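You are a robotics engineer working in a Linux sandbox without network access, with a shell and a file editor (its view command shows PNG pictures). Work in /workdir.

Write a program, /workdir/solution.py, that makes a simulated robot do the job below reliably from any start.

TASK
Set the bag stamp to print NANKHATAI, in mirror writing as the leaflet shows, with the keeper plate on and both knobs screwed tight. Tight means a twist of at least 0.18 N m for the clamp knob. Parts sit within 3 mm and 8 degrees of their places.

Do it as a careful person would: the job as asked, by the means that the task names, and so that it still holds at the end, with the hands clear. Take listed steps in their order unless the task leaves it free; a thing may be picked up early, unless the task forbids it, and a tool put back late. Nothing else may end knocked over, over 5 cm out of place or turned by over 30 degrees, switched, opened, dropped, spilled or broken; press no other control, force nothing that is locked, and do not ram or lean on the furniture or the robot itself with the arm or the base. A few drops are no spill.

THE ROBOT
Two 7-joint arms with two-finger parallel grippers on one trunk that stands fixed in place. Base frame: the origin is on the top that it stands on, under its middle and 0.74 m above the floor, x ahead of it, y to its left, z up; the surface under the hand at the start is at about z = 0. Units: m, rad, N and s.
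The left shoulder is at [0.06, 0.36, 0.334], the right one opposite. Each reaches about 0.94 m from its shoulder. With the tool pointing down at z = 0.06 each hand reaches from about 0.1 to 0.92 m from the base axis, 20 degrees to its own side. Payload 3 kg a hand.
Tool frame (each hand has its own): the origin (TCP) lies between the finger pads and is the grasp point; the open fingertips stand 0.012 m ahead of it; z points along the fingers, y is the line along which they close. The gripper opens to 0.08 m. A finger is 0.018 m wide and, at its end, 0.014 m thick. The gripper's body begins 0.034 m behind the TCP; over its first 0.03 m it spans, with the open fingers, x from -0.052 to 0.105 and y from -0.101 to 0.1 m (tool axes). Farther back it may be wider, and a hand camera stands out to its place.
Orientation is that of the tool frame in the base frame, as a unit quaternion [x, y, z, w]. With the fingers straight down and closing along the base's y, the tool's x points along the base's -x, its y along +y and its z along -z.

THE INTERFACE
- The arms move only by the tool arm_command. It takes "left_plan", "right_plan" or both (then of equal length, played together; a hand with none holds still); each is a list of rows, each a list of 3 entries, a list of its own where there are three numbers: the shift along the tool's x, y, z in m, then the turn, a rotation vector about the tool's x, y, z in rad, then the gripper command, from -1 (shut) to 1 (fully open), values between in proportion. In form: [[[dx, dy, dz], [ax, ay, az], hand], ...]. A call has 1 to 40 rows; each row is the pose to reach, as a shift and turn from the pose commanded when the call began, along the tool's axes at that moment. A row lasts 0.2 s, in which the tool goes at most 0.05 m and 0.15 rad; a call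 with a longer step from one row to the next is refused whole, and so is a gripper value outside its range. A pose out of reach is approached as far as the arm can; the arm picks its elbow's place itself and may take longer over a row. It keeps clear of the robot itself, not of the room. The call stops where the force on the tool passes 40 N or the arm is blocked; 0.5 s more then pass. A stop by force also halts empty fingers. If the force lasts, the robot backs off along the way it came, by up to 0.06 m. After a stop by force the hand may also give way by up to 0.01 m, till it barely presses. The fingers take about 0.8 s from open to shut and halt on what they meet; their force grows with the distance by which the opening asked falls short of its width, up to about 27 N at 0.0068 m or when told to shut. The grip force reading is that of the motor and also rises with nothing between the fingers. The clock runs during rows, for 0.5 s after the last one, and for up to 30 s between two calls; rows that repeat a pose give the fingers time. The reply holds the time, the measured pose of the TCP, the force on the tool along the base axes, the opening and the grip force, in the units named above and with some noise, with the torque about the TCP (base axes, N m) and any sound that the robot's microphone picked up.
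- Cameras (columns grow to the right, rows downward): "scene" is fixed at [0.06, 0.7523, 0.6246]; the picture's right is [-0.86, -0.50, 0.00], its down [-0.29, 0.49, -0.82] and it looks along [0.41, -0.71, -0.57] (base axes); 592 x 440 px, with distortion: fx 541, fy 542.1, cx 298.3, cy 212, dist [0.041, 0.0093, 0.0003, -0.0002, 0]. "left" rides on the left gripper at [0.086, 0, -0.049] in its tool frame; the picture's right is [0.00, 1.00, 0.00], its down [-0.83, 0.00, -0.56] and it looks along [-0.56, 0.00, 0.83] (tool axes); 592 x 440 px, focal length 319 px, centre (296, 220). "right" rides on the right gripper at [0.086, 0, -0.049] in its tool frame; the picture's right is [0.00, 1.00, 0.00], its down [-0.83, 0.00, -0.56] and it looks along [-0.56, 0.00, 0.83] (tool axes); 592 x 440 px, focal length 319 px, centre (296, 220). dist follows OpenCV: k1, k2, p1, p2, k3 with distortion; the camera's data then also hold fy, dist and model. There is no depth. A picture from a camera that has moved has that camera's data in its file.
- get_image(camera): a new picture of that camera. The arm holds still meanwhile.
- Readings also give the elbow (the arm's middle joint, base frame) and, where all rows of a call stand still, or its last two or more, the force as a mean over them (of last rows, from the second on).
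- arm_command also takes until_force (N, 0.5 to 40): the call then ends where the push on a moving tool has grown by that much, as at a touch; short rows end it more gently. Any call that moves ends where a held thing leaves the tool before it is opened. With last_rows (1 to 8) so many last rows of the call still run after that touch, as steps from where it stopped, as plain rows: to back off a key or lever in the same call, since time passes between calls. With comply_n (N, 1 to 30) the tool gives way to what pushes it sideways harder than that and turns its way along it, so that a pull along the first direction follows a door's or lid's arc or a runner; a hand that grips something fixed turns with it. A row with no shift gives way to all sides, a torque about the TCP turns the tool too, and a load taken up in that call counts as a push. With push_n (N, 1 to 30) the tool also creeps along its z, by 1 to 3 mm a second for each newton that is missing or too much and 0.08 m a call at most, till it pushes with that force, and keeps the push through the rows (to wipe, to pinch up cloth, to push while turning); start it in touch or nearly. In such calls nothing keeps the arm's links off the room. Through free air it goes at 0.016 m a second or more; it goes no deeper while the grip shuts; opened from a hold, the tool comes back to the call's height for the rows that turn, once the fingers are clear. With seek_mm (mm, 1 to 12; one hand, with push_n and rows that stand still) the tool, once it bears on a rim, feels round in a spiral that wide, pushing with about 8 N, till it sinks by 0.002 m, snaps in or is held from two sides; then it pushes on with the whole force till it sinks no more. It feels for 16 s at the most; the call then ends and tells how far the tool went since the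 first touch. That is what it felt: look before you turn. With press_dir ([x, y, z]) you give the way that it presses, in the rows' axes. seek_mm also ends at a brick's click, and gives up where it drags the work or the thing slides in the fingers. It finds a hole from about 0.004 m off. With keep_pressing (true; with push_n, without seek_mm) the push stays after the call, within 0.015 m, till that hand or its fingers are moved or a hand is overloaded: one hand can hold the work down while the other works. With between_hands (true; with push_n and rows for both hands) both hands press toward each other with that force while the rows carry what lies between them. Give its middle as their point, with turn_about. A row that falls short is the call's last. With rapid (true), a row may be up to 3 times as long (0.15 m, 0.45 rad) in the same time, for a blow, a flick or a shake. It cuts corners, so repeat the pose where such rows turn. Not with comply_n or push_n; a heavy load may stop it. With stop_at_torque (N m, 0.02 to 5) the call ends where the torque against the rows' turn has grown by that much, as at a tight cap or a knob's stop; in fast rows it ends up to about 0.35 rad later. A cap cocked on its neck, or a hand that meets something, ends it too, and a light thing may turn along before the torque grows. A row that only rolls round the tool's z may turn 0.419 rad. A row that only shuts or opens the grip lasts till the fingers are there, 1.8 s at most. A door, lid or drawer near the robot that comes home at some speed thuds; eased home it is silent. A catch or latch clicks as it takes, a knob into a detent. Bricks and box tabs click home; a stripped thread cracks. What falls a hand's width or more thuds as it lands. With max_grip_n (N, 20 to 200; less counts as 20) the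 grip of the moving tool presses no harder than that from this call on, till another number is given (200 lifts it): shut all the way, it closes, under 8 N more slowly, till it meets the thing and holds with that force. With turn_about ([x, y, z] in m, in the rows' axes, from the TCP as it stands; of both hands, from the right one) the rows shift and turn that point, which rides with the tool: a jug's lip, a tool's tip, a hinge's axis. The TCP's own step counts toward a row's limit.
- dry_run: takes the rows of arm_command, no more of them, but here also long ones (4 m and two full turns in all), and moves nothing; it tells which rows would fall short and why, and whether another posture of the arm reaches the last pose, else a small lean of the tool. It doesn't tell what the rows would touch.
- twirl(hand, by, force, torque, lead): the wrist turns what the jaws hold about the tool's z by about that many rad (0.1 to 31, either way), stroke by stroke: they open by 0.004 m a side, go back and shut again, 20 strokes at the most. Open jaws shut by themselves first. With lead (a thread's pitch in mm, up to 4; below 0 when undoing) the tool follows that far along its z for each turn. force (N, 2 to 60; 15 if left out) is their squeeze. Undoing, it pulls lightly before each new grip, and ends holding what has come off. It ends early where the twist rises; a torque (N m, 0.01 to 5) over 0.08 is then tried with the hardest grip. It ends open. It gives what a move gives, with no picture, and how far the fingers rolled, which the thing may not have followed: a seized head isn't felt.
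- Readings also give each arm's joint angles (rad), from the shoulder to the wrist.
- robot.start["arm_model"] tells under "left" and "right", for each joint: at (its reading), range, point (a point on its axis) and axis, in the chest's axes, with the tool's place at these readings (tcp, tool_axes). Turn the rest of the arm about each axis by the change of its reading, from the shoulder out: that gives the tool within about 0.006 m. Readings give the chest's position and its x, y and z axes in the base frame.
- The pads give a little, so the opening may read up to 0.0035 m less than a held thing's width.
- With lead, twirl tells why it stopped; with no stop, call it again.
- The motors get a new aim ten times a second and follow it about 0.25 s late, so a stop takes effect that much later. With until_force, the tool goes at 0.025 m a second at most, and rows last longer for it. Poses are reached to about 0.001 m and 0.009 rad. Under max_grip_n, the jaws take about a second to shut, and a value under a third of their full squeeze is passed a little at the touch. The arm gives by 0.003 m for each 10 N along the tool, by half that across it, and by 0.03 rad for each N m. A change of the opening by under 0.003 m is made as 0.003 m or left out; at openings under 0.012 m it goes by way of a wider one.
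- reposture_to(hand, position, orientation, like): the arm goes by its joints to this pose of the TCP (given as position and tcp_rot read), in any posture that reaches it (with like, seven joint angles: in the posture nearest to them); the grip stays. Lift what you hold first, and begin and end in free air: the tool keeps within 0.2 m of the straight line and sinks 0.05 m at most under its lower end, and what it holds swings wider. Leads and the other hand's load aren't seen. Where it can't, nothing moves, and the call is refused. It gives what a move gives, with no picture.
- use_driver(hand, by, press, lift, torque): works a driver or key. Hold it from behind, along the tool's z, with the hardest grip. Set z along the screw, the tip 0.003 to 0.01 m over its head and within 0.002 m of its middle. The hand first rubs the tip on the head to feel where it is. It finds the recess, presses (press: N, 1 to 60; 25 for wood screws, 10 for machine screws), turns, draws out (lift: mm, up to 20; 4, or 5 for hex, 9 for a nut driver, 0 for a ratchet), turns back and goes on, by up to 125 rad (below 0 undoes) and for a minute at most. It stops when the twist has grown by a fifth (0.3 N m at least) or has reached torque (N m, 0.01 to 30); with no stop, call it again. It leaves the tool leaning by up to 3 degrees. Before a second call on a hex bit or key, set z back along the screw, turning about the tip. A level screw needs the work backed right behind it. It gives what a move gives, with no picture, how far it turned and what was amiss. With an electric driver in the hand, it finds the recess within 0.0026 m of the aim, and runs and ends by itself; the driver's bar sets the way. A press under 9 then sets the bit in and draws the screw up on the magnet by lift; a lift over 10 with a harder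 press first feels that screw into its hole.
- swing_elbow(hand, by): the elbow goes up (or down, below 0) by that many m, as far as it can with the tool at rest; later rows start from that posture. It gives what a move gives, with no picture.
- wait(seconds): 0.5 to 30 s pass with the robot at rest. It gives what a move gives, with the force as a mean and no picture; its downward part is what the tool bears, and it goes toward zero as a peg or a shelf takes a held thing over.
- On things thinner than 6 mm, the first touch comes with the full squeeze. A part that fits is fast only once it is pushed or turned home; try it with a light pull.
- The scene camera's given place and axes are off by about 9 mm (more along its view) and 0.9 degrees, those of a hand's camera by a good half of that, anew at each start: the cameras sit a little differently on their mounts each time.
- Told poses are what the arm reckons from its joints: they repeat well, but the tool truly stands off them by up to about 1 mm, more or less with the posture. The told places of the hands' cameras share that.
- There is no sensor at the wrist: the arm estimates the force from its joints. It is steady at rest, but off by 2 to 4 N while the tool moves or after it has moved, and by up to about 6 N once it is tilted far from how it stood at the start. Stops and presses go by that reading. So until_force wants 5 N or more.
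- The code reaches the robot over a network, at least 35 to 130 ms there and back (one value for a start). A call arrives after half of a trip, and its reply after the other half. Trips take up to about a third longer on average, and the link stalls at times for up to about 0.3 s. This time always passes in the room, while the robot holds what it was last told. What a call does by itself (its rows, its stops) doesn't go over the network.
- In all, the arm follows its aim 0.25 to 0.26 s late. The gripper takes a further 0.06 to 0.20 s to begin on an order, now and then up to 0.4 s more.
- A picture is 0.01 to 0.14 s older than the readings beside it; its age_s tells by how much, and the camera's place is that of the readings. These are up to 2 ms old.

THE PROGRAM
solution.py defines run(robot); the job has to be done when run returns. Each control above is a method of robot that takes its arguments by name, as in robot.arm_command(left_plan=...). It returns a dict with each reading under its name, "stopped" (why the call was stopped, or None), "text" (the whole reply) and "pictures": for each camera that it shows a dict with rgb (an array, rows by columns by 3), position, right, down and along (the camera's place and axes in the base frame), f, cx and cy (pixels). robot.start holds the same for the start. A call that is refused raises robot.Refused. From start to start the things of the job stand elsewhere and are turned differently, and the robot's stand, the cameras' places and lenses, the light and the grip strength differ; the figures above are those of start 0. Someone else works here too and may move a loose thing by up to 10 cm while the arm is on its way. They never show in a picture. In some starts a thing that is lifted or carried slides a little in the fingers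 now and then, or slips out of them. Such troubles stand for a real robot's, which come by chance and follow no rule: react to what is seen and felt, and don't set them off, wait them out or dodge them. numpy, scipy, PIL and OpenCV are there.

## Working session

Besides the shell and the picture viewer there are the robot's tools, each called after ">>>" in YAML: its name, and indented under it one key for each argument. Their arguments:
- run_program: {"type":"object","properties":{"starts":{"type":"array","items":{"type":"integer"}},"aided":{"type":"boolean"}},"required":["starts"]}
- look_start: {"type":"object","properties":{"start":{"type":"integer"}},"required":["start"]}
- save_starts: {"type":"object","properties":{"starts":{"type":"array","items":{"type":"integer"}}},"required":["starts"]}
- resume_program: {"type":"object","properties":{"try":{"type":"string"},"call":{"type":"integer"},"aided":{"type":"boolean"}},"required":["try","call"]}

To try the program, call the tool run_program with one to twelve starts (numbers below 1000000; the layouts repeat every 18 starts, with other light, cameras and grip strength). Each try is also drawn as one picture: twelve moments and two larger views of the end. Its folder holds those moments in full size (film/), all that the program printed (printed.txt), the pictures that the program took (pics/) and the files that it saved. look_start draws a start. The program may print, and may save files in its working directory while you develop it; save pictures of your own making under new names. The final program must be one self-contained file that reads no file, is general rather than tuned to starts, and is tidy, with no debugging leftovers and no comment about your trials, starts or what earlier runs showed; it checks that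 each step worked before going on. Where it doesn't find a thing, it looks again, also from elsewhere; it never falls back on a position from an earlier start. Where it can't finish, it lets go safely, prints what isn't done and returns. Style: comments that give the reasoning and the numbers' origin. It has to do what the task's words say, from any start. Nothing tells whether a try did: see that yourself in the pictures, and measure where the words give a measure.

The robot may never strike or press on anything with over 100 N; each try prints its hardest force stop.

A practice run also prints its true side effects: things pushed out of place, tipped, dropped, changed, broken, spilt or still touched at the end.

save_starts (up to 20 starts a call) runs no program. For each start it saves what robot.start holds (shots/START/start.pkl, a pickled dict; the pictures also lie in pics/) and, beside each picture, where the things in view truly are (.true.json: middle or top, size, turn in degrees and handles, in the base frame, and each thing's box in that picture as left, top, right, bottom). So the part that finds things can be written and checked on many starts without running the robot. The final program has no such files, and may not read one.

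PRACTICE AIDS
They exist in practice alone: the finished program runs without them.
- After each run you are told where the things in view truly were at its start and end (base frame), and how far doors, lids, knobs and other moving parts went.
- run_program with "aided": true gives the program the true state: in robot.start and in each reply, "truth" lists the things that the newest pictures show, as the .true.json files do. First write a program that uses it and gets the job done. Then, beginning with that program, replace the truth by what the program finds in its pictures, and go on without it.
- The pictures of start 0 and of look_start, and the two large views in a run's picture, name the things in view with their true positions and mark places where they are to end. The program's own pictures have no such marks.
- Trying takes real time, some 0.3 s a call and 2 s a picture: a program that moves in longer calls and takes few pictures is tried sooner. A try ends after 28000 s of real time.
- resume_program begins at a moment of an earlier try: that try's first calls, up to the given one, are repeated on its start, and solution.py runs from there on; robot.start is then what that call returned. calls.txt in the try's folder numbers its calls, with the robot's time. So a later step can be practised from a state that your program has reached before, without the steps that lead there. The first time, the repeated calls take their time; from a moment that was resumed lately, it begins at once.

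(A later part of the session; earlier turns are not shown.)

```bash
cd /workdir; sed -n 1,300p dev/p5_task.py
```

```text
# ----------------------------------------------------------------------------------------------
# The job
# ----------------------------------------------------------------------------------------------

TOUCH = 7           # N: a contact, as against the 2 to 4 N that the force reading is off in motion
TIGHT = 0.27        # N m: half as much again as is asked for, since the wrist only estimates it
TORQUE = 0.3
KNOB_SEAT = (HOLDER_TOP + PLATE_TOP) * MM
THREAD = 0.006      # a knob meets the thread this far above its seat,
LEAD = 0.001        # and sinks by this much a turn
KNOB_GRIP = 0.014   # the TCP's height over that seat: the fingertips then clear the plate by 2 mm
SPARES = "LE"


@dataclass(eq=False)
class Place:
    """Where a part goes, in the holder's frame.

    `jam` is how far above its seat a part may stop and still have gone in; a part that sits on top
    of the dividers, the letters or the stud stops at least 2 mm higher.
    """
    name: str
    shape: Shape
    seats: list
    jam: float

    def takes(self, thing):
        return thing.shape is self.shape and (thing.upright or self.shape is PLATE)

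    def holds(self, off):
        """Whether a part that is this pose off a seat is in it."""
        points = self.shape.corners * ([0, 0, 1] if self.shape is KNOB else 1)
        misses = carry(off, points) - points
        return norm(misses[:, :2]).max() < 0.003 and np.abs(misses[:, 2]).max() < self.jam


def places():
    both_ways = lambda T: [T, T @ HALF_TURN]
    letters = [Place(f"letter {k + 1} ({letter})", BLOCKS[letter],
                     both_ways(pocket(k))[:1 + (letter in SAME_UPSIDE_DOWN)], 0.006)
               for k, letter in enumerate(WORD)]
    plate = Place("the keeper plate", PLATE, both_ways(shift(z=HOLDER_TOP * MM)), 0.011)
    knobs = [Place(f"knob {k + 1}", KNOB, list(shift(x * MM, 0, KNOB_SEAT + THREAD) @ spin(2, ALL_ROUND)), 0.003)
             for k, x in enumerate((STUD_X, -STUD_X))]
    return letters + [plate] + knobs


def viewpoint(point, distance, yaw, tilt):
    """The tool pose from which the hand camera looks at the point, this far off the vertical."""
    R = spin(2, yaw) @ DOWN @ spin(1, CAMERA_LEAN - tilt)
    return shift(*(np.array(point) - carry(R @ MOUNT, [0, 0, distance]))) @ R


class Job:
    def __init__(self, robot):
        self.robot, self.scene = robot, Scene()
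        self.planner = Planner(self.scene)
        self.left, self.right = (Arm(robot, name, self.scene) for name in ("left", "right"))
        self.left.other, self.right.other = self.right, self.left
        self.cameras = {"left": Camera(), "right": Camera()}
        self.arm = self.left        # the one at work; the other waits aside
        self.carried = None         # the thing in its hand,
        self.held = None            # and that thing's pose in tool axes
        self.missed = []            # points where something was lost sight of
        self.places, self.tight = places(), []

    # Arms

    def arms_for(self, point):
        return (self.left, self.right) if point[1] > -0.04 else (self.right, self.left)

    def park(self, arm):
        side = np.sign(arm.chain.shoulder[1])
        aside = shift(0.34, 0.52 * side, 0.42) @ spin(2, 0.5 * side) @ DOWN
        if apart(arm.T, aside)[0] > 0.01:
            arm.go([aside])

    def use(self, arm):
        self.arm = arm.other
        self.park(arm.other)
        self.arm = arm

    def lower(self, P):
        """Comes down to the pose P or to a touch. Returns how far above P the tool has stopped."""
        arm = self.arm
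        above = lambda: arm.T[2, 3] - P[2, 3]
        # The arm stops a quarter of a second late, so the last 20 mm go at 10 mm a second.
        stopped = above() > 0.024 and arm.move(lifted(P, 0.02), step=0.005, until_force=TOUCH)
        stopped = stopped or arm.move(P, step=0.002, until_force=TOUCH)
        log("lower", stopped, "above %.1f" % (above() / MM), arm.force)  # DEBUG
        return above()

    def rise(self):
        """Lifts the hand straight up till it and its load are clear of everything on the table."""
        arm = self.arm
        low = (PALM + fingers(arm.width) + arm.load).at(arm.T).corners[..., 2].min()
        if low < HOVER:
            # Slowly at first, so that what the fingers brush isn't dragged along.
            start = arm.aim
            arm.glide(*[lifted(start, by) for by in (0.003, 0.008, 0.016, max(HOVER + 0.005 - low, 0.03))])

    # Looking

    def picture(self):
        # The arm takes about a second after a move to settle within 0.1 mm.
        self.arm.command("wait", seconds=0.5)
        name = self.arm.name
        return View(self.robot.get_image(camera=name)["pictures"][name], self.cameras[name],
                    fingers(self.arm.width))

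    def look(self, arm, point, distance, tilt, yaws=ALL_ROUND):
        """A list with a view of the point, from the one of these sides that suits the arm best; an
        empty list if it can take none of them."""
        self.use(arm)
        obstacles, screens = self.scene.obstacles(), self.scene.screens() + STAND
        options = []
        for yaw in yaws:
            P = viewpoint(point, distance, yaw, tilt * DEG)
            hand = (PALM + fingers(arm.opening) + arm.load).at(P)
            if (hand.gaps(obstacles + CLUTTER).min() > 0.015
                    and not screens.hide((P @ MOUNT)[:3, 3], np.array([point]) + [0, 0, 0.02])[0]):
                options.append((arm.effort([P], obstacles), P))
        for cost, P in sorted(options, key=lambda option: option[0])[:2]:
            try:
                if cost < np.inf:
                    arm.go([P])
                    return [self.picture()]
            except Trouble as trouble:
                print(trouble)
        return []

    def look_twice(self, point, distance, tilts=(8, 36)):
        """Two views of the point from different sides, by whichever arm can take them."""
        views = []
        for arm in (self.arm,) if self.carried else self.arms_for(point):
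            for tilt in (*tilts, 22, 45):
                sights = [(view.eye - point) / norm(view.eye - point) for view in views]
                yaws = [yaw for yaw in ALL_ROUND
                        if all(-(viewpoint(point, 1, yaw, tilt * DEG) @ MOUNT)[:3, 2] @ sight < np.cos(33 * DEG)
                               for sight in sights)]
                views += self.look(arm, point, distance, tilt, yaws)
                if len(views) == 2:
                    return views
        return views

    def overview(self, x=0.36, distance=0.335):
        """Views that cover the whole width of the table from high up."""
        sweep = ((self.left, 0.42), (self.left, 0.18), (self.right, -0.02), (self.right, -0.22), (self.right, -0.42))
        return [view for arm, y in sweep for view in self.look(arm, (x, y, 0), distance, 10, [0])]

    def survey(self):
        """Finds the holder, calibrates the cameras on it, and then finds everything else."""
        scene = self.scene
        for arm in (self.left, self.right):
            arm.glide(shift(z=max(0.38 - arm.T[2, 3], 0)) @ arm.aim, step=0.045)
        views = []
        for x in (0.36, 0.42, 0.3):
            views += self.overview(x)
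            scene.holder, scene.leaflet = find_oblong(views, HOLDER, "grey", 133, 26, HOLDER_TOP), find_leaflet(views)
            if scene.holder is not None and scene.leaflet is not None:
                break
        else:
            raise Trouble("the holder or the leaflet is nowhere to be seen")
        # The holder is alike at both ends. As in the leaflet, the letters' tops point away.
        if scene.holder[0, 1] < 0:
            scene.holder = scene.holder @ HALF_TURN
        for arm in (self.right, self.left):
            self.calibrate(arm, [view for view in views if view.camera is self.cameras[arm.name]])
        scene.map_large_things(views)
        scene.discover(views)

    def calibrate(self, arm, far_views):
        """Views aimed beside the holder's middle tell the camera's roll from the holder's turn."""
        camera = self.cameras[arm.name]
        sides = ((0, 5, 0.2, 0, 0.04), (45, 34, 0.22, -0.04, 0), (90, 30, 0.19, 0.05, 0),
                 (180, 15, 0.2, 0, -0.03), (225, 20, 0.2, 0.04, 0), (270, 10, 0.17, -0.06, 0))
        for _ in range(3):
            T = self.scene.holder
            views = [view for yaw, tilt, distance, x, y in sides for view in self.look(
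                arm, carry(T, [x, y, 0.017]), distance, tilt, yaw_of(T) + np.array([yaw, yaw + 15]) * DEG)]
            if len(views) > 3:
                T, share = calibrate(camera, views + far_views, T)
                log("calibrated", arm.name, len(views), share, (inv(MOUNT) @ camera.mount)[:3, 3] / MM, rotvec(inv(MOUNT) @ camera.mount) / DEG, T[:2, 3] / MM, yaw_of(T) / DEG)  # DEBUG
                if share > 0.75:
                    self.scene.holder = T
                    return
            # The holder may have been moved since the first views.
            camera.mount, far_views = MOUNT, []
            self.find_holder()
        raise Trouble(f"the {arm.name} camera's pictures of the holder don't agree")

    def find_holder(self):
        """Looks for the holder afresh, round where it was."""
        scene = self.scene
        views = self.look_twice(carry(scene.holder, [0, 0, 0.017]), 0.32, (8, 28))
        if any(place.shape is PLATE for place in scene.fitted):
            T = find_plate(views)
        else:
            T = find_oblong(views, HOLDER, "grey", 133, 26, HOLDER_TOP)
        if T is None:
            raise Trouble("the holder is not to be seen")
        turn = wrap(2 * (yaw_of(T) - yaw_of(scene.holder))) / 2
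        scene.holder = fit_level(views, HOLDER, flat(*T[:2, 3], 0, yaw_of(scene.holder) + turn), [8, 4, 2])[0]

    def find_plate(self):
        scene = self.scene
        others = scene.round_plate()
        T = find_plate(self.look_twice(scene.plate.middle, 0.3, (8, 30)), others) if scene.plate else None
        T = find_plate(self.overview(), others) if T is None else T
        if T is None:
            raise Trouble("the plate is not to be seen")
        scene.plate = Thing(PLATE, T, sure=True)
        if scene.plate_home is None:
            scene.plate_home = T

    def inspect(self, thing):
        """Looks closely at a thing, and with it at the doubtful ones round it."""
        scene = self.scene
        near = [other.middle for other in scene.doubtful() if norm(other.middle - thing.middle) < 0.08]
        point, looks = thing.middle if thing.looks else np.mean(near + [thing.middle], 0), thing.looks
        thing.sure = False
        scene.update(self.look_twice(point, (0.19, 0.15, 0.22)[looks % 3], ((8, 36), (30, 30), (20, 40))[looks % 3]))
        for other in scene.loose:
            if norm(other.middle - thing.middle) < 0.015:
                other.looks = looks + 1

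    def search(self, wide):
        """Looks for missing things: round where they were lost, or else all over the table."""
        scene = self.scene
        while self.missed and not scene.complete():
            point = self.missed.pop()
            scene.update(self.look_twice(np.r_[point[:2], 0.01], 0.27))
        self.missed = []
        for x, y in itertools.product((0.28, 0.48), np.arange(0.5, -0.6, -0.2) if wide else []):
            if not scene.complete():
                scene.update(self.look(self.arms_for((x, y))[0], (x, y, 0.01), 0.27, 15))

    # Handling

    def take(self, plan):
        """Picks the thing up, after a last look from just above it."""
        arm, thing, scene = plan.arm, plan.thing, self.scene
        log("take", thing, thing.middle, plan)  # DEBUG
        self.use(arm)
        arm.grip(plan.opening)
        P = thing.T @ plan.grasp
        self.planner.failed.append((arm, P))
        arm.go([lifted(P, HOVER), P])
        if not self.check_lying(thing, self.picture()):
            raise Trouble(f"the {thing} isn't where it was")
        P = thing.T @ plan.grasp
        if self.planner.room(thing, [P, lifted(P, 0.02)], plan.opening).max() == np.inf:
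            raise Trouble(f"there is no room to take the {thing} that way")
        arm.glide(lifted(P, 0.045))
        thing.sure = False
        if self.lower(P) > 0.002:
            raise Trouble(f"the hand met something over the {thing}")
        # The pads give, so the width reads up to 3.5 mm short.
        if not -0.0035 < arm.grip(0) - plan.width < 0.002:
            arm.grip(plan.opening)
            raise Trouble(f"the fingers didn't shut on the {thing} as they should")
        self.planner.failed.pop()
        scene.remove(thing)
        self.carried, self.width = thing, plan.width
        self.hold(inv(plan.grasp))
        self.rise()

    def hold(self, held):
        self.held, self.arm.load = held, self.carried.shape.solid.at(held)

    def check_load(self, view):
        """Measures how the thing sits in the hand."""
        if self.arm.width < self.width - 0.004:
            raise Trouble(f"the {self.carried} has slipped out of the hand")
        held, share, hits = fit_held(view, self.carried.shape, self.held)
        log("held", self.carried, round(share, 2), hits, (held - self.held)[:3, 3] / MM, rotvec(held @ inv(self.held)) / DEG)  # DEBUG
        if share > 0.5 and hits > 10:
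            self.hold(held)
        return share > 0.5 and hits > 10

    def release(self, T, play):
        """Lets go of the thing, which should then lie at T, and returns a view of it."""
        arm, thing = self.arm, self.carried
        arm.grip(arm.width + play)
        self.carried, arm.load = None, NOTHING
        thing.T, thing.level = T, lowest(T, thing.shape.corners)
        thing.leans, thing.sure, thing.looks = False, False, 0
        self.scene.add(thing)
        self.rise()
        return self.picture()

    def check_lying(self, thing, view):
        thing.sure = self.scene.still_there(thing, view)
        if not thing.sure:
            self.missed.append(thing.middle)
        return thing.sure

    def put_down(self):
```

```bash
cd /workdir; sed -n 300,570p dev/p5_task.py; cat dev/p6_debug.py; cat build.sh lg.sh
```

```text
    def put_down(self):
        """Sets the carried thing down on a free place, upright if the grasp allows."""
        arm, thing = self.arm, self.carried
        for _ in range(4):
            self.check_load(self.picture())
            found = self.planner.spot(arm, thing, self.held)
            if found is None:
                raise Trouble(f"there is no place to set the {thing} down")
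            P, level = found
            log("put down", thing, P[:3, 3], "tilt", np.arcsin(P[2, 0]) / DEG)  # DEBUG
            self.planner.failed.append((arm, P))
            arm.go([lifted(P, HOVER), P])
            self.planner.failed.pop()
            before = self.held
            self.check_load(self.picture())
            if apart(before, self.held)[1] < 3 * DEG:
                break
        P = shift(z=level - lowest(P @ self.held, thing.shape.corners)) @ P
        self.lower(lifted(P, -0.0015))
        self.check_lying(thing, self.release(settled(thing.shape, arm.T @ self.held, level), PLAY))

    def check_holder(self, view):
        """Refits the holder in a close view; tells whether it is still there."""
        scene = self.scene
        others = sum((thing.solid for thing in scene.loose), self.arm.load.grown(0.001).at(view.tool))
        T, share, hits = fit_holder(view, scene.stamp(), scene.holder, others)
        log("holder", round(share, 2), hits, (inv(scene.holder) @ T)[:3, 3] / MM, (yaw_of(T) - yaw_of(scene.holder)) / DEG)  # DEBUG
        if share > 0.55 and hits > 40:
            scene.holder = T
        return share > 0.55 and hits > 40

    def press_in(self, P):
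        """Lowers the carried part to the tool pose P. Returns how far above that it has stopped.

        The arm is too stiff to slide down a chamfer, so where the part stops on a rim, the hand
        feels round for the hole; the plate may stop twice, on the letters and on the studs.
        """
        arm = self.arm
        above, before = self.lower(lifted(P, -0.001)) - 0.001, np.inf
        while 0.0025 < above < min(before - 0.0015, 0.025):
            arm.move(arm.aim, rest=2, push_n=8, seek_mm=4, press_dir=(-arm.aim[2, :3]).tolist())
            arm.aim, before, above = arm.T, above, arm.T[2, 3] - P[2, 3]
            log("seek", (inv(P) @ arm.T)[:3, 3] / MM)  # DEBUG
        return above

    def insert(self, place):
        """Brings the carried part over its place, measures both, and lowers it in."""
        arm, thing, scene = self.arm, self.carried, self.scene
        for _ in range(3):
            seats = [scene.holder @ seat for seat in place.seats]
            k = self.planner.seat(arm, thing, seats, self.held)
            if k is None:
                break
            seat = inv(scene.holder) @ seats[k]
            goal = lambda: scene.holder @ seat @ inv(self.held)
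            arm.go([lifted(goal(), HOVER), goal()])
            view = self.picture()
            if not self.check_load(view):
                break
            if not self.check_holder(view):
                self.find_holder()
                continue
            P = goal()
            arm.glide(lifted(P, HOVER), lifted(P, 0.04))
            if self.press_in(P) < place.jam:
                # Feeling for the hole may have dragged the holder along.
                scene.holder = shift(*(arm.T - P)[:2, 3]) @ scene.holder
                view = self.release(scene.holder @ seat, 0.008)
                self.check_holder(view)
                thing.T = scene.holder @ seat
                return self.check_lying(thing, view)
            print(f"{place.name} did not go in")
            self.rise()
        raise Trouble(f"{place.name} won't go in with this grasp")

    def shift_aside(self, things):
        """Stands up or moves the one of these things that is easiest to take; False if none can be."""
        for choice in (0, 1):
            plans = [self.planner.grasp(self.arms_for(thing.middle)[choice], thing) for thing in things]
            if any(plans):
                self.take(min(filter(None, plans), key=lambda plan: plan.cost))
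                self.put_down()
                return True
        return False

    # Steps

    def recover(self):
        """Frees the hand after trouble, and sets down what it may still hold."""
        arm = self.arm
        if self.carried and arm.command("wait", seconds=0.5) and arm.width < self.width - 0.004:
            print(f"the {self.carried} was lost on the way")
            if self.carried.shape is PLATE:
                T = arm.T @ self.held
                self.scene.plate = Thing(PLATE, flat(*T[:2, 3], 0.02, yaw_of(T)))
            else:
                self.missed.append(arm.T[:3, 3])
            self.carried, arm.load = None, NOTHING
        self.rise()
        if self.carried:
            self.put_down()

    def advance(self, place):
        """Makes one move toward getting a part into this place."""
        scene = self.scene
        self.search(wide=False)
        doubtful = scene.doubtful()
        if doubtful:
            return self.inspect(min(doubtful, key=lambda thing: norm(thing.middle - self.arm.T[:3, 3])))
        if place.shape is PLATE and not (scene.plate and scene.plate.sure):
            return self.find_plate()
        if scene.note_fitted(place):
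            return None
        movable = [thing for thing in scene.loose if not (thing.letter and thing.letter in SPARES)]
        if self.shift_aside([thing for thing in scene.loose if scene.on_holder(thing)]):
            return None
        ready = [thing for thing in scene.loose + [scene.plate] if thing and place.takes(thing)]
        seats = [] if place.shape is KNOB else [scene.holder @ seat for seat in place.seats]
        for choice in (0, 1):
            plans = [self.planner.grasp(self.arms_for(thing.middle)[choice], thing, seats) for thing in ready]
            if any(plans):
                self.take(min(filter(None, plans), key=lambda plan: plan.cost))
                self.insert(place)
                return scene.note_fitted(place)
        # A part that stands too close to others is moved; one that lies is stood up and then read.
        wanted = ready or [thing for thing in movable if thing.shape.cue == place.shape.cue and not thing.upright]
        neighbours = [thing for thing in movable
                      if any(0 < norm(thing.middle - other.middle) < 0.09 for other in wanted)]
        if self.shift_aside(wanted) or self.shift_aside(neighbours):
            return None
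        for thing in scene.loose:
            thing.sure, thing.looks = False, min(thing.looks, 2)
        self.search(wide=True)
        raise Trouble(f"nothing can be taken for {place.name}")

    def persist(self, step, done, aim):
        """Repeats a step till the aim is reached; after trouble it frees the hand and goes on."""
        troubles = 0
        for _ in range(100):
            try:
                self.recover()
                if done():
                    return
                step()
            except Trouble as trouble:
                print(trouble)
                troubles += 1
                if troubles > 12:
                    break
        raise Trouble(f"could not {aim}")

    def fit(self, place):
        self.persist(lambda: self.advance(place), lambda: place in self.scene.fitted, f"fit {place.name}")

    def measure_knob(self, knob, view):
        """Notes how high a knob stands on its stud; returns its pose as the view shows it."""
        scene = self.scene
        fits = [fit_level([view], KNOB, scene.holder @ shift(*knob.T[:2, 3], z), [5, 3, 2, 2], scene.things(knob),
                          (0.001, 0.001, 0.002, 1e-4)) for z in KNOB_SEAT + np.linspace(0, THREAD, 5)]
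        T, share, hits = max(fits, key=lambda fit: fit[1] * fit[2])
        log("knob", [(round(f[1], 2), f[2], round(f[0][2, 3] / MM, 1)) for f in fits], (inv(scene.holder) @ T)[:3, 3] / MM)  # DEBUG
        if share < 0.5:
            raise Trouble("a knob is not to be seen on its stud")
        knob.T = shift(*knob.T[:2, 3], T[2, 3])
        return T

    def steady(self, arm, grasp):
        """Takes hold of the holder. Left to itself it would turn along at about 0.2 N m."""
        scene, self.arm = self.scene, arm
        arm.grip(HOLDER_OPENING)
        arm.go([lifted(scene.holder @ grasp, HOVER), scene.holder @ grasp])
        if not self.check_holder(self.picture()):
            self.find_holder()
            raise Trouble("the holder isn't where it was")
        P = scene.holder @ grasp
        arm.glide(lifted(P, 0.045))
        if self.lower(P) > 0.002 or abs(arm.grip(0) - 0.051) > 0.004:
            raise Trouble("the hand didn't get hold of the holder")

    def turn_home(self, P, stroke):
        """Turns the knob between the fingers, stroke by stroke from the pose P, till it is tight."""
        arm, turned = self.arm, 0
        while turned < 2 * np.pi * (THREAD / LEAD + 2):
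            if abs(arm.grip(0) - 0.025) > 0.003:
                raise Trouble("the fingers didn't shut on the knob as they should")
            stopped = arm.move(P @ spin(2, stroke), turn=0.2, stop_at_torque=TORQUE)
            rolled = rotvec(inv(P) @ arm.T)[2]
            turned += max(rolled, 0.1)
            # The reading has an offset, so the twist is what goes when the fingers let go.
            twist = stopped and arm.twist()
            arm.grip(KNOB_OPENING)
            twist = stopped and twist - arm.twist()
            log("stroke", round(turned, 1), stopped, twist, arm.force)  # DEBUG
            if stopped and twist > TIGHT:
                return
            arm.glide(P @ spin(2, rolled), P, turn=0.4)
        raise Trouble("the knob turns on and on")

    def screw(self, place):
        """One hand holds the holder while the other turns the knob down; then looks whether it is home."""
        scene, knob = self.scene, self.scene.fitted[place]
        stud = lambda: carry(scene.holder, [*knob.T[:2, 3], KNOB_SEAT + KNOB_GRIP])
        for arm in (self.arm, self.arm.other):
            self.park(arm)
        found = self.planner.steadying((self.left, self.right), stud())
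        if found is None:
            raise Trouble(f"the hands have no room to tighten {place.name}")
        helper, arm = found[0], found[0].other
        log("steady", helper.name, found[1][:3, 3] / MM, np.arcsin(found[1][2, 0]) / DEG)  # DEBUG
        try:
            self.steady(*found)
            self.arm = arm
            way = self.planner.strokes(arm, stud())[0]
            if way is None:
                raise Trouble(f"there is no room to turn {place.name}")
            P, stroke = way[1], apart(way[1], way[-1])[1]
            arm.grip(KNOB_OPENING)
            arm.go(way)
            view = self.picture()
            self.check_holder(view)
            P[:2, 3] = self.measure_knob(knob, view)[:2, 3]
            arm.glide(lifted(P, 0.045))
            if self.lower(P) > 0.002:
                raise Trouble(f"the hand met something over {place.name}")
            self.turn_home(P, stroke)
            self.rise()
            self.measure_knob(knob, self.picture())
        finally:
            # The turning hand leaves first: it may reach over the other.
            for self.arm, opening in ((arm, KNOB_OPENING), (helper, HOLDER_OPENING)):
                self.arm.grip(opening)
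                self.rise()
                self.park(self.arm)
        if knob.T[2, 3] > KNOB_SEAT + 0.002:
            raise Trouble(f"{place.name} is stuck short of the plate")
        self.tight.append(place)

    def tighten(self, place):
        self.persist(lambda: self.screw(place), lambda: place in self.tight, f"tighten {place.name}")

    def work(self):
        self.survey()
        for place in self.places:
            self.fit(place)
            log(place.name, "is on")  # DEBUG
            if place.shape is KNOB:
                self.tighten(place)

    def finish(self):
        """Lets go, takes the hands clear and tells what is not done."""
        for step in (self.recover, lambda: self.park(self.arm)):
            try:
                step()
            except Trouble as trouble:
                print(trouble)
        missing = [f"{place.name} is not {'tight' if place in self.scene.fitted else 'on'}"
                   for place in self.places
                   if place not in (self.tight if place.shape is KNOB else self.scene.fitted)]
        print("Not done: " + "; ".join(missing) if missing else f"The stamp is set to print {WORD}.")


def run(robot):
    job = Job(robot)
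    try:
        job.work()
    except Trouble as trouble:
        print(trouble)
    job.finish()


# ---- development only ----
import pickle, time, traceback, builtins
np.set_printoptions(precision=2, suppress=True, linewidth=200)
_LOG = open("log.txt", "w"); _D = dict(job=None, n=0, calls=0, t=0, truth={})
def log(*a):
    builtins.print(f"[{_D['calls']} {_D['t']:.0f}s]", *a, file=_LOG, flush=True)
def print(*a):
    log("PRINT", *a); builtins.print(*a)
def _plan(p):
    P = p.thing.T @ p.grasp
    return f"{p.arm.name} c{p.cost:.1f} w{p.width*1e3:.0f}/{p.opening*1e3:.0f} tilt {np.arcsin(P[2,0])/DEG:.0f} roll {np.arcsin(P[2,1])/DEG:.0f} at {(p.grasp[:3,3]*1e3).round(0)} low {lowest(P,HAND_OUTLINE)*1e3:.1f}"
Plan.__repr__ = _plan
def _err(th, truth):
    tr = [t for t in truth if "tilt" in t and ("block" in t["name"]) == th.is_block and ("plate" in t["name"]) == (th.shape is PLATE)]
    if not tr: return ""
    c = carry(th.T, [0, 0, .0155 if th.is_block else .002 if th.shape is PLATE else .006]); t = min(tr, key=lambda t: norm(c - t["centre"]))
    return f"<{t['name'][6:8]} t{t['tilt']} e{((c - t['centre'])*1e3).round(1)}>"
def _thing(th, truth):
    return f"{th}@{(th.middle*1e3).round(0)} t{np.arccos(th.T[2,2].clip(-1,1))/DEG:.0f}{'L'*th.leans}{'' if th.sure else '?'} {_err(th, truth)}"
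class _Robot:
    def __init__(s, r): s.r = r; s.start = r.start; s.Refused = r.Refused
    def __getattr__(s, name):
        def call(**k):
            try: o = getattr(s.r, name)(**k)
            except s.r.Refused as e: log("REFUSED", name, e); raise
            _D["calls"] += 1; _D["t"] = o.get("time", _D["t"])
            if name == "get_image":
                job = _D["job"]; p = dict(o["pictures"][k["camera"]]); rgb = p.pop("rgb"); cam = job.cameras[k["camera"]]
                _D["last"] = o.get("truth", [])
                for t in _D["last"]: _D["truth"][t["name"], tuple(t["centre"])] = t
                p.update(label=traceback.extract_stack()[-3].name, arm=k["camera"], width=job.arm.width, truth=o.get("truth"), png=cv2.imencode(".png", rgb)[1], mount=cam.mount, wood=cam.wood, state=_state(job))
                with open("pics.pkl", "ab") as f: pickle.dump(p, f)
                log("pic", _D["n"], p["label"], k["camera"]); _D["n"] += 1
            elif name == "dry_run":
                if "fall short" in o["text"]: log("DRY", o["text"])
            else:
                if o.get("stopped") and "until_force" not in k: log("STOPPED", name, o["stopped"])
                for line in o["text"].split("\n"):
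                    if "sound" in line or "heard" in line or "thud" in line: log("SOUND", line)
            return o
        return call
def _pack(th):
    return th and (next(k for k, s in {**BLOCKS, "blank": BLANK, "knob": KNOB, "plate": PLATE}.items() if s is th.shape), th.T, th.level, th.leans, th.sure, th.letter, th.looks)
def _state(job):
    sc = job.scene
    return dict(large={k: getattr(sc, k) for k in ("holder", "leaflet", "mat", "board", "plate_home")}, boxes={k: (getattr(sc, k).T, getattr(sc, k).half) for k in ("cloth",)},
                plate=_pack(sc.plate), loose=[_pack(t) for t in sc.loose], fitted={p.name: _pack(t) for p, t in sc.fitted.items()}, carried=_pack(job.carried), held=job.held,
                cams={k: (c.mount, c.wood) for k, c in job.cameras.items()}, q=(job.left.q, job.right.q), call=_D["calls"], arm=job.arm.name, tight=[p.name for p in job.tight], width=getattr(job, "width", 0), openings=(job.left.opening, job.right.opening))
_init = Job.__init__
def _job(self, robot): _init(self, _Robot(robot)); _D["job"] = self
Job.__init__ = _job
def _wrap(name):
    f = getattr(Scene, name)
    def g(self, *a, **k):
        before = {id(t): t.sure for t in self.loose}; old = list(self.loose); t0 = time.process_time(); r = f(self, *a, **k)
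        if name == "update" or not _D.get("seen"):
            _D["seen"] = 1; truth = _D["last"] if name == "update" and len(a[0]) == 1 else list(_D["truth"].values())
            if Scene.checks: log("  checks", str(Scene.checks).replace("np.float64", "")); Scene.checks.clear()
            for t in self.loose:
                if before.get(id(t)) is None or before[id(t)] and not t.sure: log("  new " if id(t) not in before else "  doubt", _thing(t, truth), str(getattr(t, "dbg", "")[:3]).replace("np.float64", ""))
            gone = [t for t in old if t not in self.loose and self.things().distance(t.middle) > 0.004]
            if gone: log("  gone", [_thing(t, []) for t in gone])
            log("  count", len(self.blocks), len(self.knobs), len(self.fitted), "cpu %.1f" % (time.process_time() - t0))
        return r
    setattr(Scene, name, g)
_wrap("update"); _wrap("discover")
#!/bin/sh
cd /workdir
if [ "$1" = final ]; then cat dev/p1_motion.py dev/p2_vision.py dev/p3_scene.py dev/p4_plan.py dev/p5_task.py | grep -v '# DEBUG' > solution.py
else cat dev/p1_motion.py dev/p2_vision.py dev/p3_scene.py dev/p4_plan.py dev/p5_task.py dev/p6_debug.py $@ > solution.py; fi
python3 -m py_compile solution.py
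#!/bin/sh
# lg.sh rundir [pattern to drop]
grep -v "^\[[0-9]* [0-9]*s\] \(pic\|  checks\|  count\)" /workdir/runs/$1/log.txt | sed 's/stopped in row [0-9]* ([a-z]* hand): the force on the tool changed by as much as was asked; the commanded pose now lies on the row.s line, as far along as the tool got/TOUCH/; s/\[([0-9-]*, [0-9.-]*, [0-9.]*, [0-9]*), (.*$//' | uniq | cut -c1-200
```

```bash
cd /workdir; cat dev/t40.py; cat dev/e23.py; cat dev/resume.py; cat dev/sub.py; diff dev/p4_plan.py dev/p4_grip.bak
```

```text
# two-handed screwing plans in all layouts
exec(open('/workdir/dev/an.py').read().split("if __name__")[0])
import json
def log(*a): pass
def build(s):
    tr={}
    for f in glob.glob(f'/workdir/shots/{s}/pics/*.true.json'):
        d=json.load(open(f)); 
        for t in (d if isinstance(d,list) else [v for v in d.values() if isinstance(v,list)][0]): tr[t['name'],tuple(t['centre'])]=t
    get=lambda n:[t for t in tr.values() if n in t['name']]
    sc=Scene(); h=get('holder')[0]; sc.holder=flat(*h['centre'][:2],0,h['yaw']*DEG)
    if sc.holder[0,1]<0: sc.holder=sc.holder@HALF_TURN
    l=get('leaflet')[0]; sc.leaflet=flat(*l['centre'][:2],0,(l['yaw']+90)*DEG)@shift(-.0965)
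    for b in get('letter board'): sc.mat=flat(*b['centre'][:2],0,b['yaw']*DEG)
    for n in ('letter l ','letter e '):
        for t in get(n): sc.loose.append(Thing(BLANK,flat(*t['centre'][:2],.008,t['yaw']*DEG)))
    for p in places()[:10]: sc.fitted[p]=Thing(p.shape,p.seats[0])
    return sc
for s in eval(sys.argv[1]):
    sc=build(s); r=FR(); r.start=pickle.load(open(f'/workdir/shots/{s}/start.pkl','rb')); L,R=Arm(r,'left',sc),Arm(r,'right',sc); L.other,R.other=R,L
    for a in (L,R):
        side=np.sign(a.chain.shoulder[1]); a.q=a.ranked([shift(0.34, 0.52 * side, 0.42) @ spin(2, 0.5 * side) @ DOWN],sc.obstacles())[0][0]; a.opening=a.width=.05
    pl=Planner(sc) if s==eval(sys.argv[1])[0] else pl; pl.scene=sc
    for x in (.115,-.115):
        stud=carry(sc.holder,[x,0,.036]); t0=time.time(); f=pl.steadying((L,R),stud); dt=time.time()-t0
        if f is None: print(s,stud,'NONE',dt); continue
        a,G=f; H=sc.holder@G; real=a.q; d=[lifted(H,HOVER),H]; a.q=a.chain.follow(next(a.ways(d))[-1][None],*d)[0][0]; way,c=pl.strokes(a.other,stud)
        q=next(a.other.ways(way))[-1][None]; gaps=[]
        for A,B in zip(way,way[1:]): q=a.other.chain.follow(q,A,B)[0]; gaps.append(a.other.link_gap(q,sc.obstacles())[0])
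        print(s,'yaw %.0f'%(yaw_of(sc.holder)/DEG),stud[:2],'helper',a.name,'x %.0f tilt %.0f yaw %.0f'%(G[0,3]*1e3,np.arcsin(G[2,0])/DEG,np.arctan2(G[1,1],G[0,1])/DEG),'cost %.1f stroke %.0f'%(c,30*(len(way)-2)),'gap %.0f'%(min(gaps)*1e3),'%.1fs'%dt,flush=True); a.q=real
def _turn(self, P, stroke):
    arm, turned = self.arm, 0
    def truth():
        o = self.robot.r.get_image(camera=arm.name); t = [t for t in o["truth"] if "knob" in t["name"] or "holder" in t["name"]]
        log("TRUTH", [(t["name"][:5], t["centre"], t["yaw"]) for t in t], "rel", (t[1]["yaw"] - t[0]["yaw"]) % 360 if len(t) > 1 else None)
    limits = [0.3] * 3 + [0.4] * 2 + [0.5] * 2 + [0.7, 0.7, 1.0, 1.0, 2.0]
    truth(); log("stroke", stroke)
    while turned < 60 and limits:
        arm.grip(0)
        stopped = arm.move(P @ spin(2, stroke), turn=0.2 if turned < 35 else 0.05, stop_at_torque=limits[0])
        rolled = rotvec(inv(P) @ arm.T)[2]; turned += rolled
        if stopped or turned > 35:
            a = [arm.twist() for _ in range(2)]; w = arm.width; f = arm.force; arm.grip(KNOB_OPENING); b = arm.twist()
            log("limit", limits[0], "rolled %.2f %.2f" % (rolled, turned), stopped and stopped[:90], np.round(a, 3), round(b, 3), "w %.1f" % (w / MM), f); truth()
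            if turned > 37: limits.pop(0)
        arm.grip(KNOB_OPENING); arm.glide(P @ spin(2, rolled), P, turn=0.4)
Job.turn_home = _turn
def _work(self):
    self.survey(); self.scene.complete = lambda: True
    place = self.places[10]; pass
    if place not in self.scene.fitted: self.fit(place)
    self.screw(place)
Job.work = _work
# python3 dev/resume.py RUN PIC : builds solution.py so that it goes on from the state saved with that picture; prints the call number
import sys,pickle,base64,subprocess
run,i=sys.argv[1],int(sys.argv[2]); out=[]
with open(f'/workdir/runs/{run}/pics.pkl','rb') as f:
    for _ in range(i+1): p=pickle.load(f)
st=p['state']
open('/workdir/dev/_res.py','w').write(f'''
import base64
_ST = pickle.loads(base64.b64decode({base64.b64encode(pickle.dumps(st))!r}))
def _survey(job):
    sc, st = job.scene, _ST; SH = {{**BLOCKS, "blank": BLANK, "knob": KNOB, "plate": PLATE}}; PL = {{p.name: p for p in job.places}}
    un = lambda t: t and Thing(SH[t[0]], *t[1:])
    for k, v in st["large"].items(): setattr(sc, k, v)
    sc.cloth = Boxes(*st["boxes"]["cloth"])
    if "rests" in st["boxes"]: R = st["boxes"]["rests"][0]; sc.plate_home = pose(R[:, :3, 3].mean(0) + [0, 0, .006], R[0, :3, :3])
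    sc.plate = un(st["plate"]); sc.loose = [un(t) for t in st["loose"]]; sc.fitted = {{PL[k]: un(t) for k, t in st["fitted"].items()}}
    job.tight = [PL[k] for k in st.get("tight", [])]
    for k, (m, w) in st["cams"].items(): job.cameras[k].mount, job.cameras[k].wood = m, w
    job.arm = job.left if {p['arm']!r} == "left" else job.right
    for a in (job.left, job.right): a.opening = a.width
    if st["carried"]:
        job.carried = un(st["carried"]); job.width = job.arm.width; job.arm.opening = 0; job.hold(st["held"])
    _D["seen"] = 1; _D["last"] = []
Job.survey = _survey
''')
subprocess.run(['/workdir/build.sh','dev/_res.py']+sys.argv[3:])
line=[l for l in open(f'/workdir/runs/{run}/log.txt') if f' pic {i} ' in l][0]; print(line.strip())
n=sum(' pic ' in l for l in open(f'/workdir/runs/{run}/log.txt')); g=[l.split()[0] for l in open(f'/workdir/runs/{run}/calls.txt') if 'get_image' in l]; print('RESUME AT CALL',g[len(g)-n+i])
def sub(path, old, new):
    path='/workdir/dev/'+{1:'p1_motion',2:'p2_vision',3:'p3_scene',4:'p4_plan',5:'p5_task',6:'p6_debug'}[path]+'.py'
    s=open(path).read(); assert s.count(old)==1,(path,old[:70],s.count(old)); open(path,'w').write(s.replace(old,new))
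def cut(path, start, end, new):
    path='/workdir/dev/'+{1:'p1_motion',2:'p2_vision',3:'p3_scene',4:'p4_plan',5:'p5_task',6:'p6_debug'}[path]+'.py'
    s=open(path).read(); assert s.count(start)==1,(path,start,s.count(start)); a=s.index(start); b=s.index(end,a) if end else len(s); open(path,'w').write(s[:a]+new+s[b:])
10c10
< ALL_ROUND = np.arange(0, 360, 30) * DEG
---
> HOLDER_GRIP, HOLDER_OPENING = 0.018, 0.066      # the fingertips stay 6 mm above the table
299,304c299,300
<         """Which arm is to hold the stamp down while the other turns the knob at this point, and its
<         pose in the holder's frame; None if no two ways go together.
< 
<         The shut fingers press on one of the far letters: these stand highest, so the hand can lean
<         away to any side.
<         """
---
>         """Which arm is to hold the holder while the other turns the knob at this point, and the
>         grasp, in the holder's frame; None if no two ways go together."""
307,309c303,304
<         grasps = np.array([flat(end * k * PITCH * MM, 0, (POCKET_FLOOR + TYPE_HEIGHT) * MM, yaw) @ DOWN
<                            @ spin(1, tilt * DEG) @ shift(0.009 * np.sign(tilt), 0, -0.012)
<                            for k, yaw, tilt in itertools.product((4, 2), ALL_ROUND, (0, -25, 25, 45))])
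---
>         grasps = np.array([flat(end * x * MM, 0, HOLDER_GRIP, turn) @ DOWN @ spin(1, tilt * DEG) for x, turn, tilt
>                            in itertools.product((120, 90, 60), (0, np.pi), (0, -20, 20))])
313,315c308,310
<         costs = 30 * np.maximum(0.19 - away, 0) + sum(self.room(None, lifted(poses, by), 0) for by in (0.005, HOVER))
<         options = [(costs[k] + self.effort(arm, None, poses[k]), arm, k)
<                    for arm in arms for k in np.argsort(costs)[:30] if costs[k] < np.inf]
---
>         costs = 30 * np.maximum(0.17 - away, 0) + sum(self.room(None, lifted(poses, by), HOLDER_OPENING)
>                                                       for by in (0, 0.02))
>         options = [(cost + self.effort(arm, None, P), arm, k) for arm in arms for k, (cost, P) in enumerate(zip(costs, poses))]
```

```bash
cd /workdir; export OMP_NUM_THREADS=1; ./build.sh; (time python3 dev/t40.py 'range(0,9)' > /tmp/a.txt 2>&1 &) ; time python3 dev/t40.py 'range(9,18)' > /tmp/b.txt 2>&1; sleep 20; cat /tmp/a.txt /tmp/b.txt
```

```text
0 yaw -28 [ 0.41 -0.16] helper left x -72 tilt -0 yaw 90 cost 2.7 stroke 150 gap 21 2.5s
0 yaw -28 [ 0.2  -0.05] helper right x 69 tilt -25 yaw -90 cost 2.0 stroke 150 gap 46 2.7s
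1 yaw -13 [0.46 0.02] helper left x -74 tilt 45 yaw -60 cost 3.6 stroke 90 gap 28 2.6s
1 yaw -13 [0.23 0.07] helper right x 69 tilt -25 yaw -90 cost 2.9 stroke 150 gap 37 4.6s
2 yaw -19 [ 0.41 -0.03] helper left x -72 tilt -0 yaw 90 cost 2.6 stroke 150 gap 22 3.8s
2 yaw -19 [0.19 0.04] helper right x 69 tilt -25 yaw -90 cost 3.6 stroke 150 gap 40 16.8s
3 yaw -172 [ 0.19 -0.15] helper right x -74 tilt 45 yaw -90 cost 2.0 stroke 150 gap 35 18.0s
3 yaw -172 [ 0.42 -0.12] helper left x 69 tilt -25 yaw -120 cost 2.2 stroke 150 gap 32 2.0s
4 yaw -158 [0.2  0.01] helper left x -69 tilt -25 yaw 90 cost 2.5 stroke 150 gap 39 1.1s
4 yaw -158 [0.42 0.1 ] helper right x 72 tilt -0 yaw -90 cost 2.6 stroke 150 gap 21 3.0s
5 yaw -139 [ 0.22 -0.04] helper left x -69 tilt -25 yaw 90 cost 2.5 stroke 150 gap 28 3.8s
5 yaw -139 [0.4  0.11] helper right x 69 tilt -25 yaw -60 cost 2.3 stroke 120 gap 39 3.2s
6 yaw -9 [0.42 0.02] helper left x -72 tilt -0 yaw 90 cost 2.9 stroke 150 gap 20 2.9s
6 yaw -9 [0.19 0.05] helper right x 69 tilt -25 yaw -90 cost 3.2 stroke 150 gap 30 4.3s
7 yaw -121 [ 0.31 -0.18] helper left x -69 tilt -25 yaw 90 cost 4.0 stroke 150 gap 27 29.5s
7 yaw -121 [0.43 0.01] helper right x 69 tilt -25 yaw -90 cost 1.4 stroke 150 gap 46 2.2s
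8 yaw -15 [ 0.47 -0.23] helper left x -69 tilt -25 yaw 60 cost 4.5 stroke 60 gap 30 1.9s
8 yaw -15 [ 0.25 -0.17] helper right x 69 tilt -25 yaw -120 cost 1.6 stroke 150 gap 33 0.8s
9 yaw -173 [0.18 0.05] helper left x -69 tilt -25 yaw 120 cost 3.2 stroke 120 gap 33 2.1s
9 yaw -173 [0.41 0.08] helper right x 69 tilt -25 yaw -60 cost 5.2 stroke 30 gap 33 3.8s
10 yaw -14 [ 0.45 -0.08] helper left x -72 tilt -0 yaw 90 cost 2.9 stroke 150 gap 24 1.6s
10 yaw -14 [ 0.22 -0.03] helper right x 69 tilt -25 yaw -90 cost 1.7 stroke 150 gap 39 1.0s
11 yaw -52 [0.39 0.01] helper left x -69 tilt -25 yaw 60 cost 2.2 stroke 150 gap 33 5.2s
11 yaw -52 [0.25 0.19] helper right x 74 tilt 45 yaw 90 cost 4.6 stroke 150 gap 17 38.7s
12 yaw -26 [ 0.41 -0.12] helper left x -72 tilt -0 yaw 90 cost 2.6 stroke 150 gap 21 2.4s
12 yaw -26 [ 0.2  -0.02] helper right x 69 tilt -25 yaw -90 cost 2.0 stroke 150 gap 48 1.9s
13 yaw -101 [ 0.31 -0.13] helper left x -69 tilt -25 yaw 60 cost 2.7 stroke 150 gap 41 4.9s
13 yaw -101 [0.36 0.09] helper right x 69 tilt -25 yaw -90 cost 1.4 stroke 150 gap 48 5.7s
14 yaw -163 [ 0.18 -0.17] helper right x -74 tilt 45 yaw -90 cost 2.6 stroke 150 gap 20 4.2s
14 yaw -163 [ 0.39 -0.1 ] helper left x 74 tilt 45 yaw 60 cost 2.8 stroke 150 gap 26 4.2s
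15 yaw -12 [0.44 0.02] helper right x -74 tilt 45 yaw -90 cost 2.4 stroke 150 gap 30 2.0s
15 yaw -12 [0.22 0.07] helper right x 69 tilt -25 yaw -90 cost 3.1 stroke 150 gap 41 4.8s
16 yaw -178 [ 0.2  -0.02] helper right x -69 tilt -25 yaw 90 cost 2.3 stroke 150 gap 29 1.4s
16 yaw -178 [ 0.43 -0.01] helper right x 72 tilt -0 yaw -90 cost 3.2 stroke 150 gap 23 2.8s
17 yaw -134 [ 0.26 -0.14] helper right x -74 tilt 45 yaw -120 cost 1.6 stroke 150 gap 42 17.5s
17 yaw -134 [0.42 0.02] helper left x 74 tilt 45 yaw 60 cost 2.5 stroke 150 gap 15 2.3s
real	2m0.663s
user	1m36.256s
sys	0m0.359s

real	2m4.436s
user	1m41.114s
sys	0m0.370s
```

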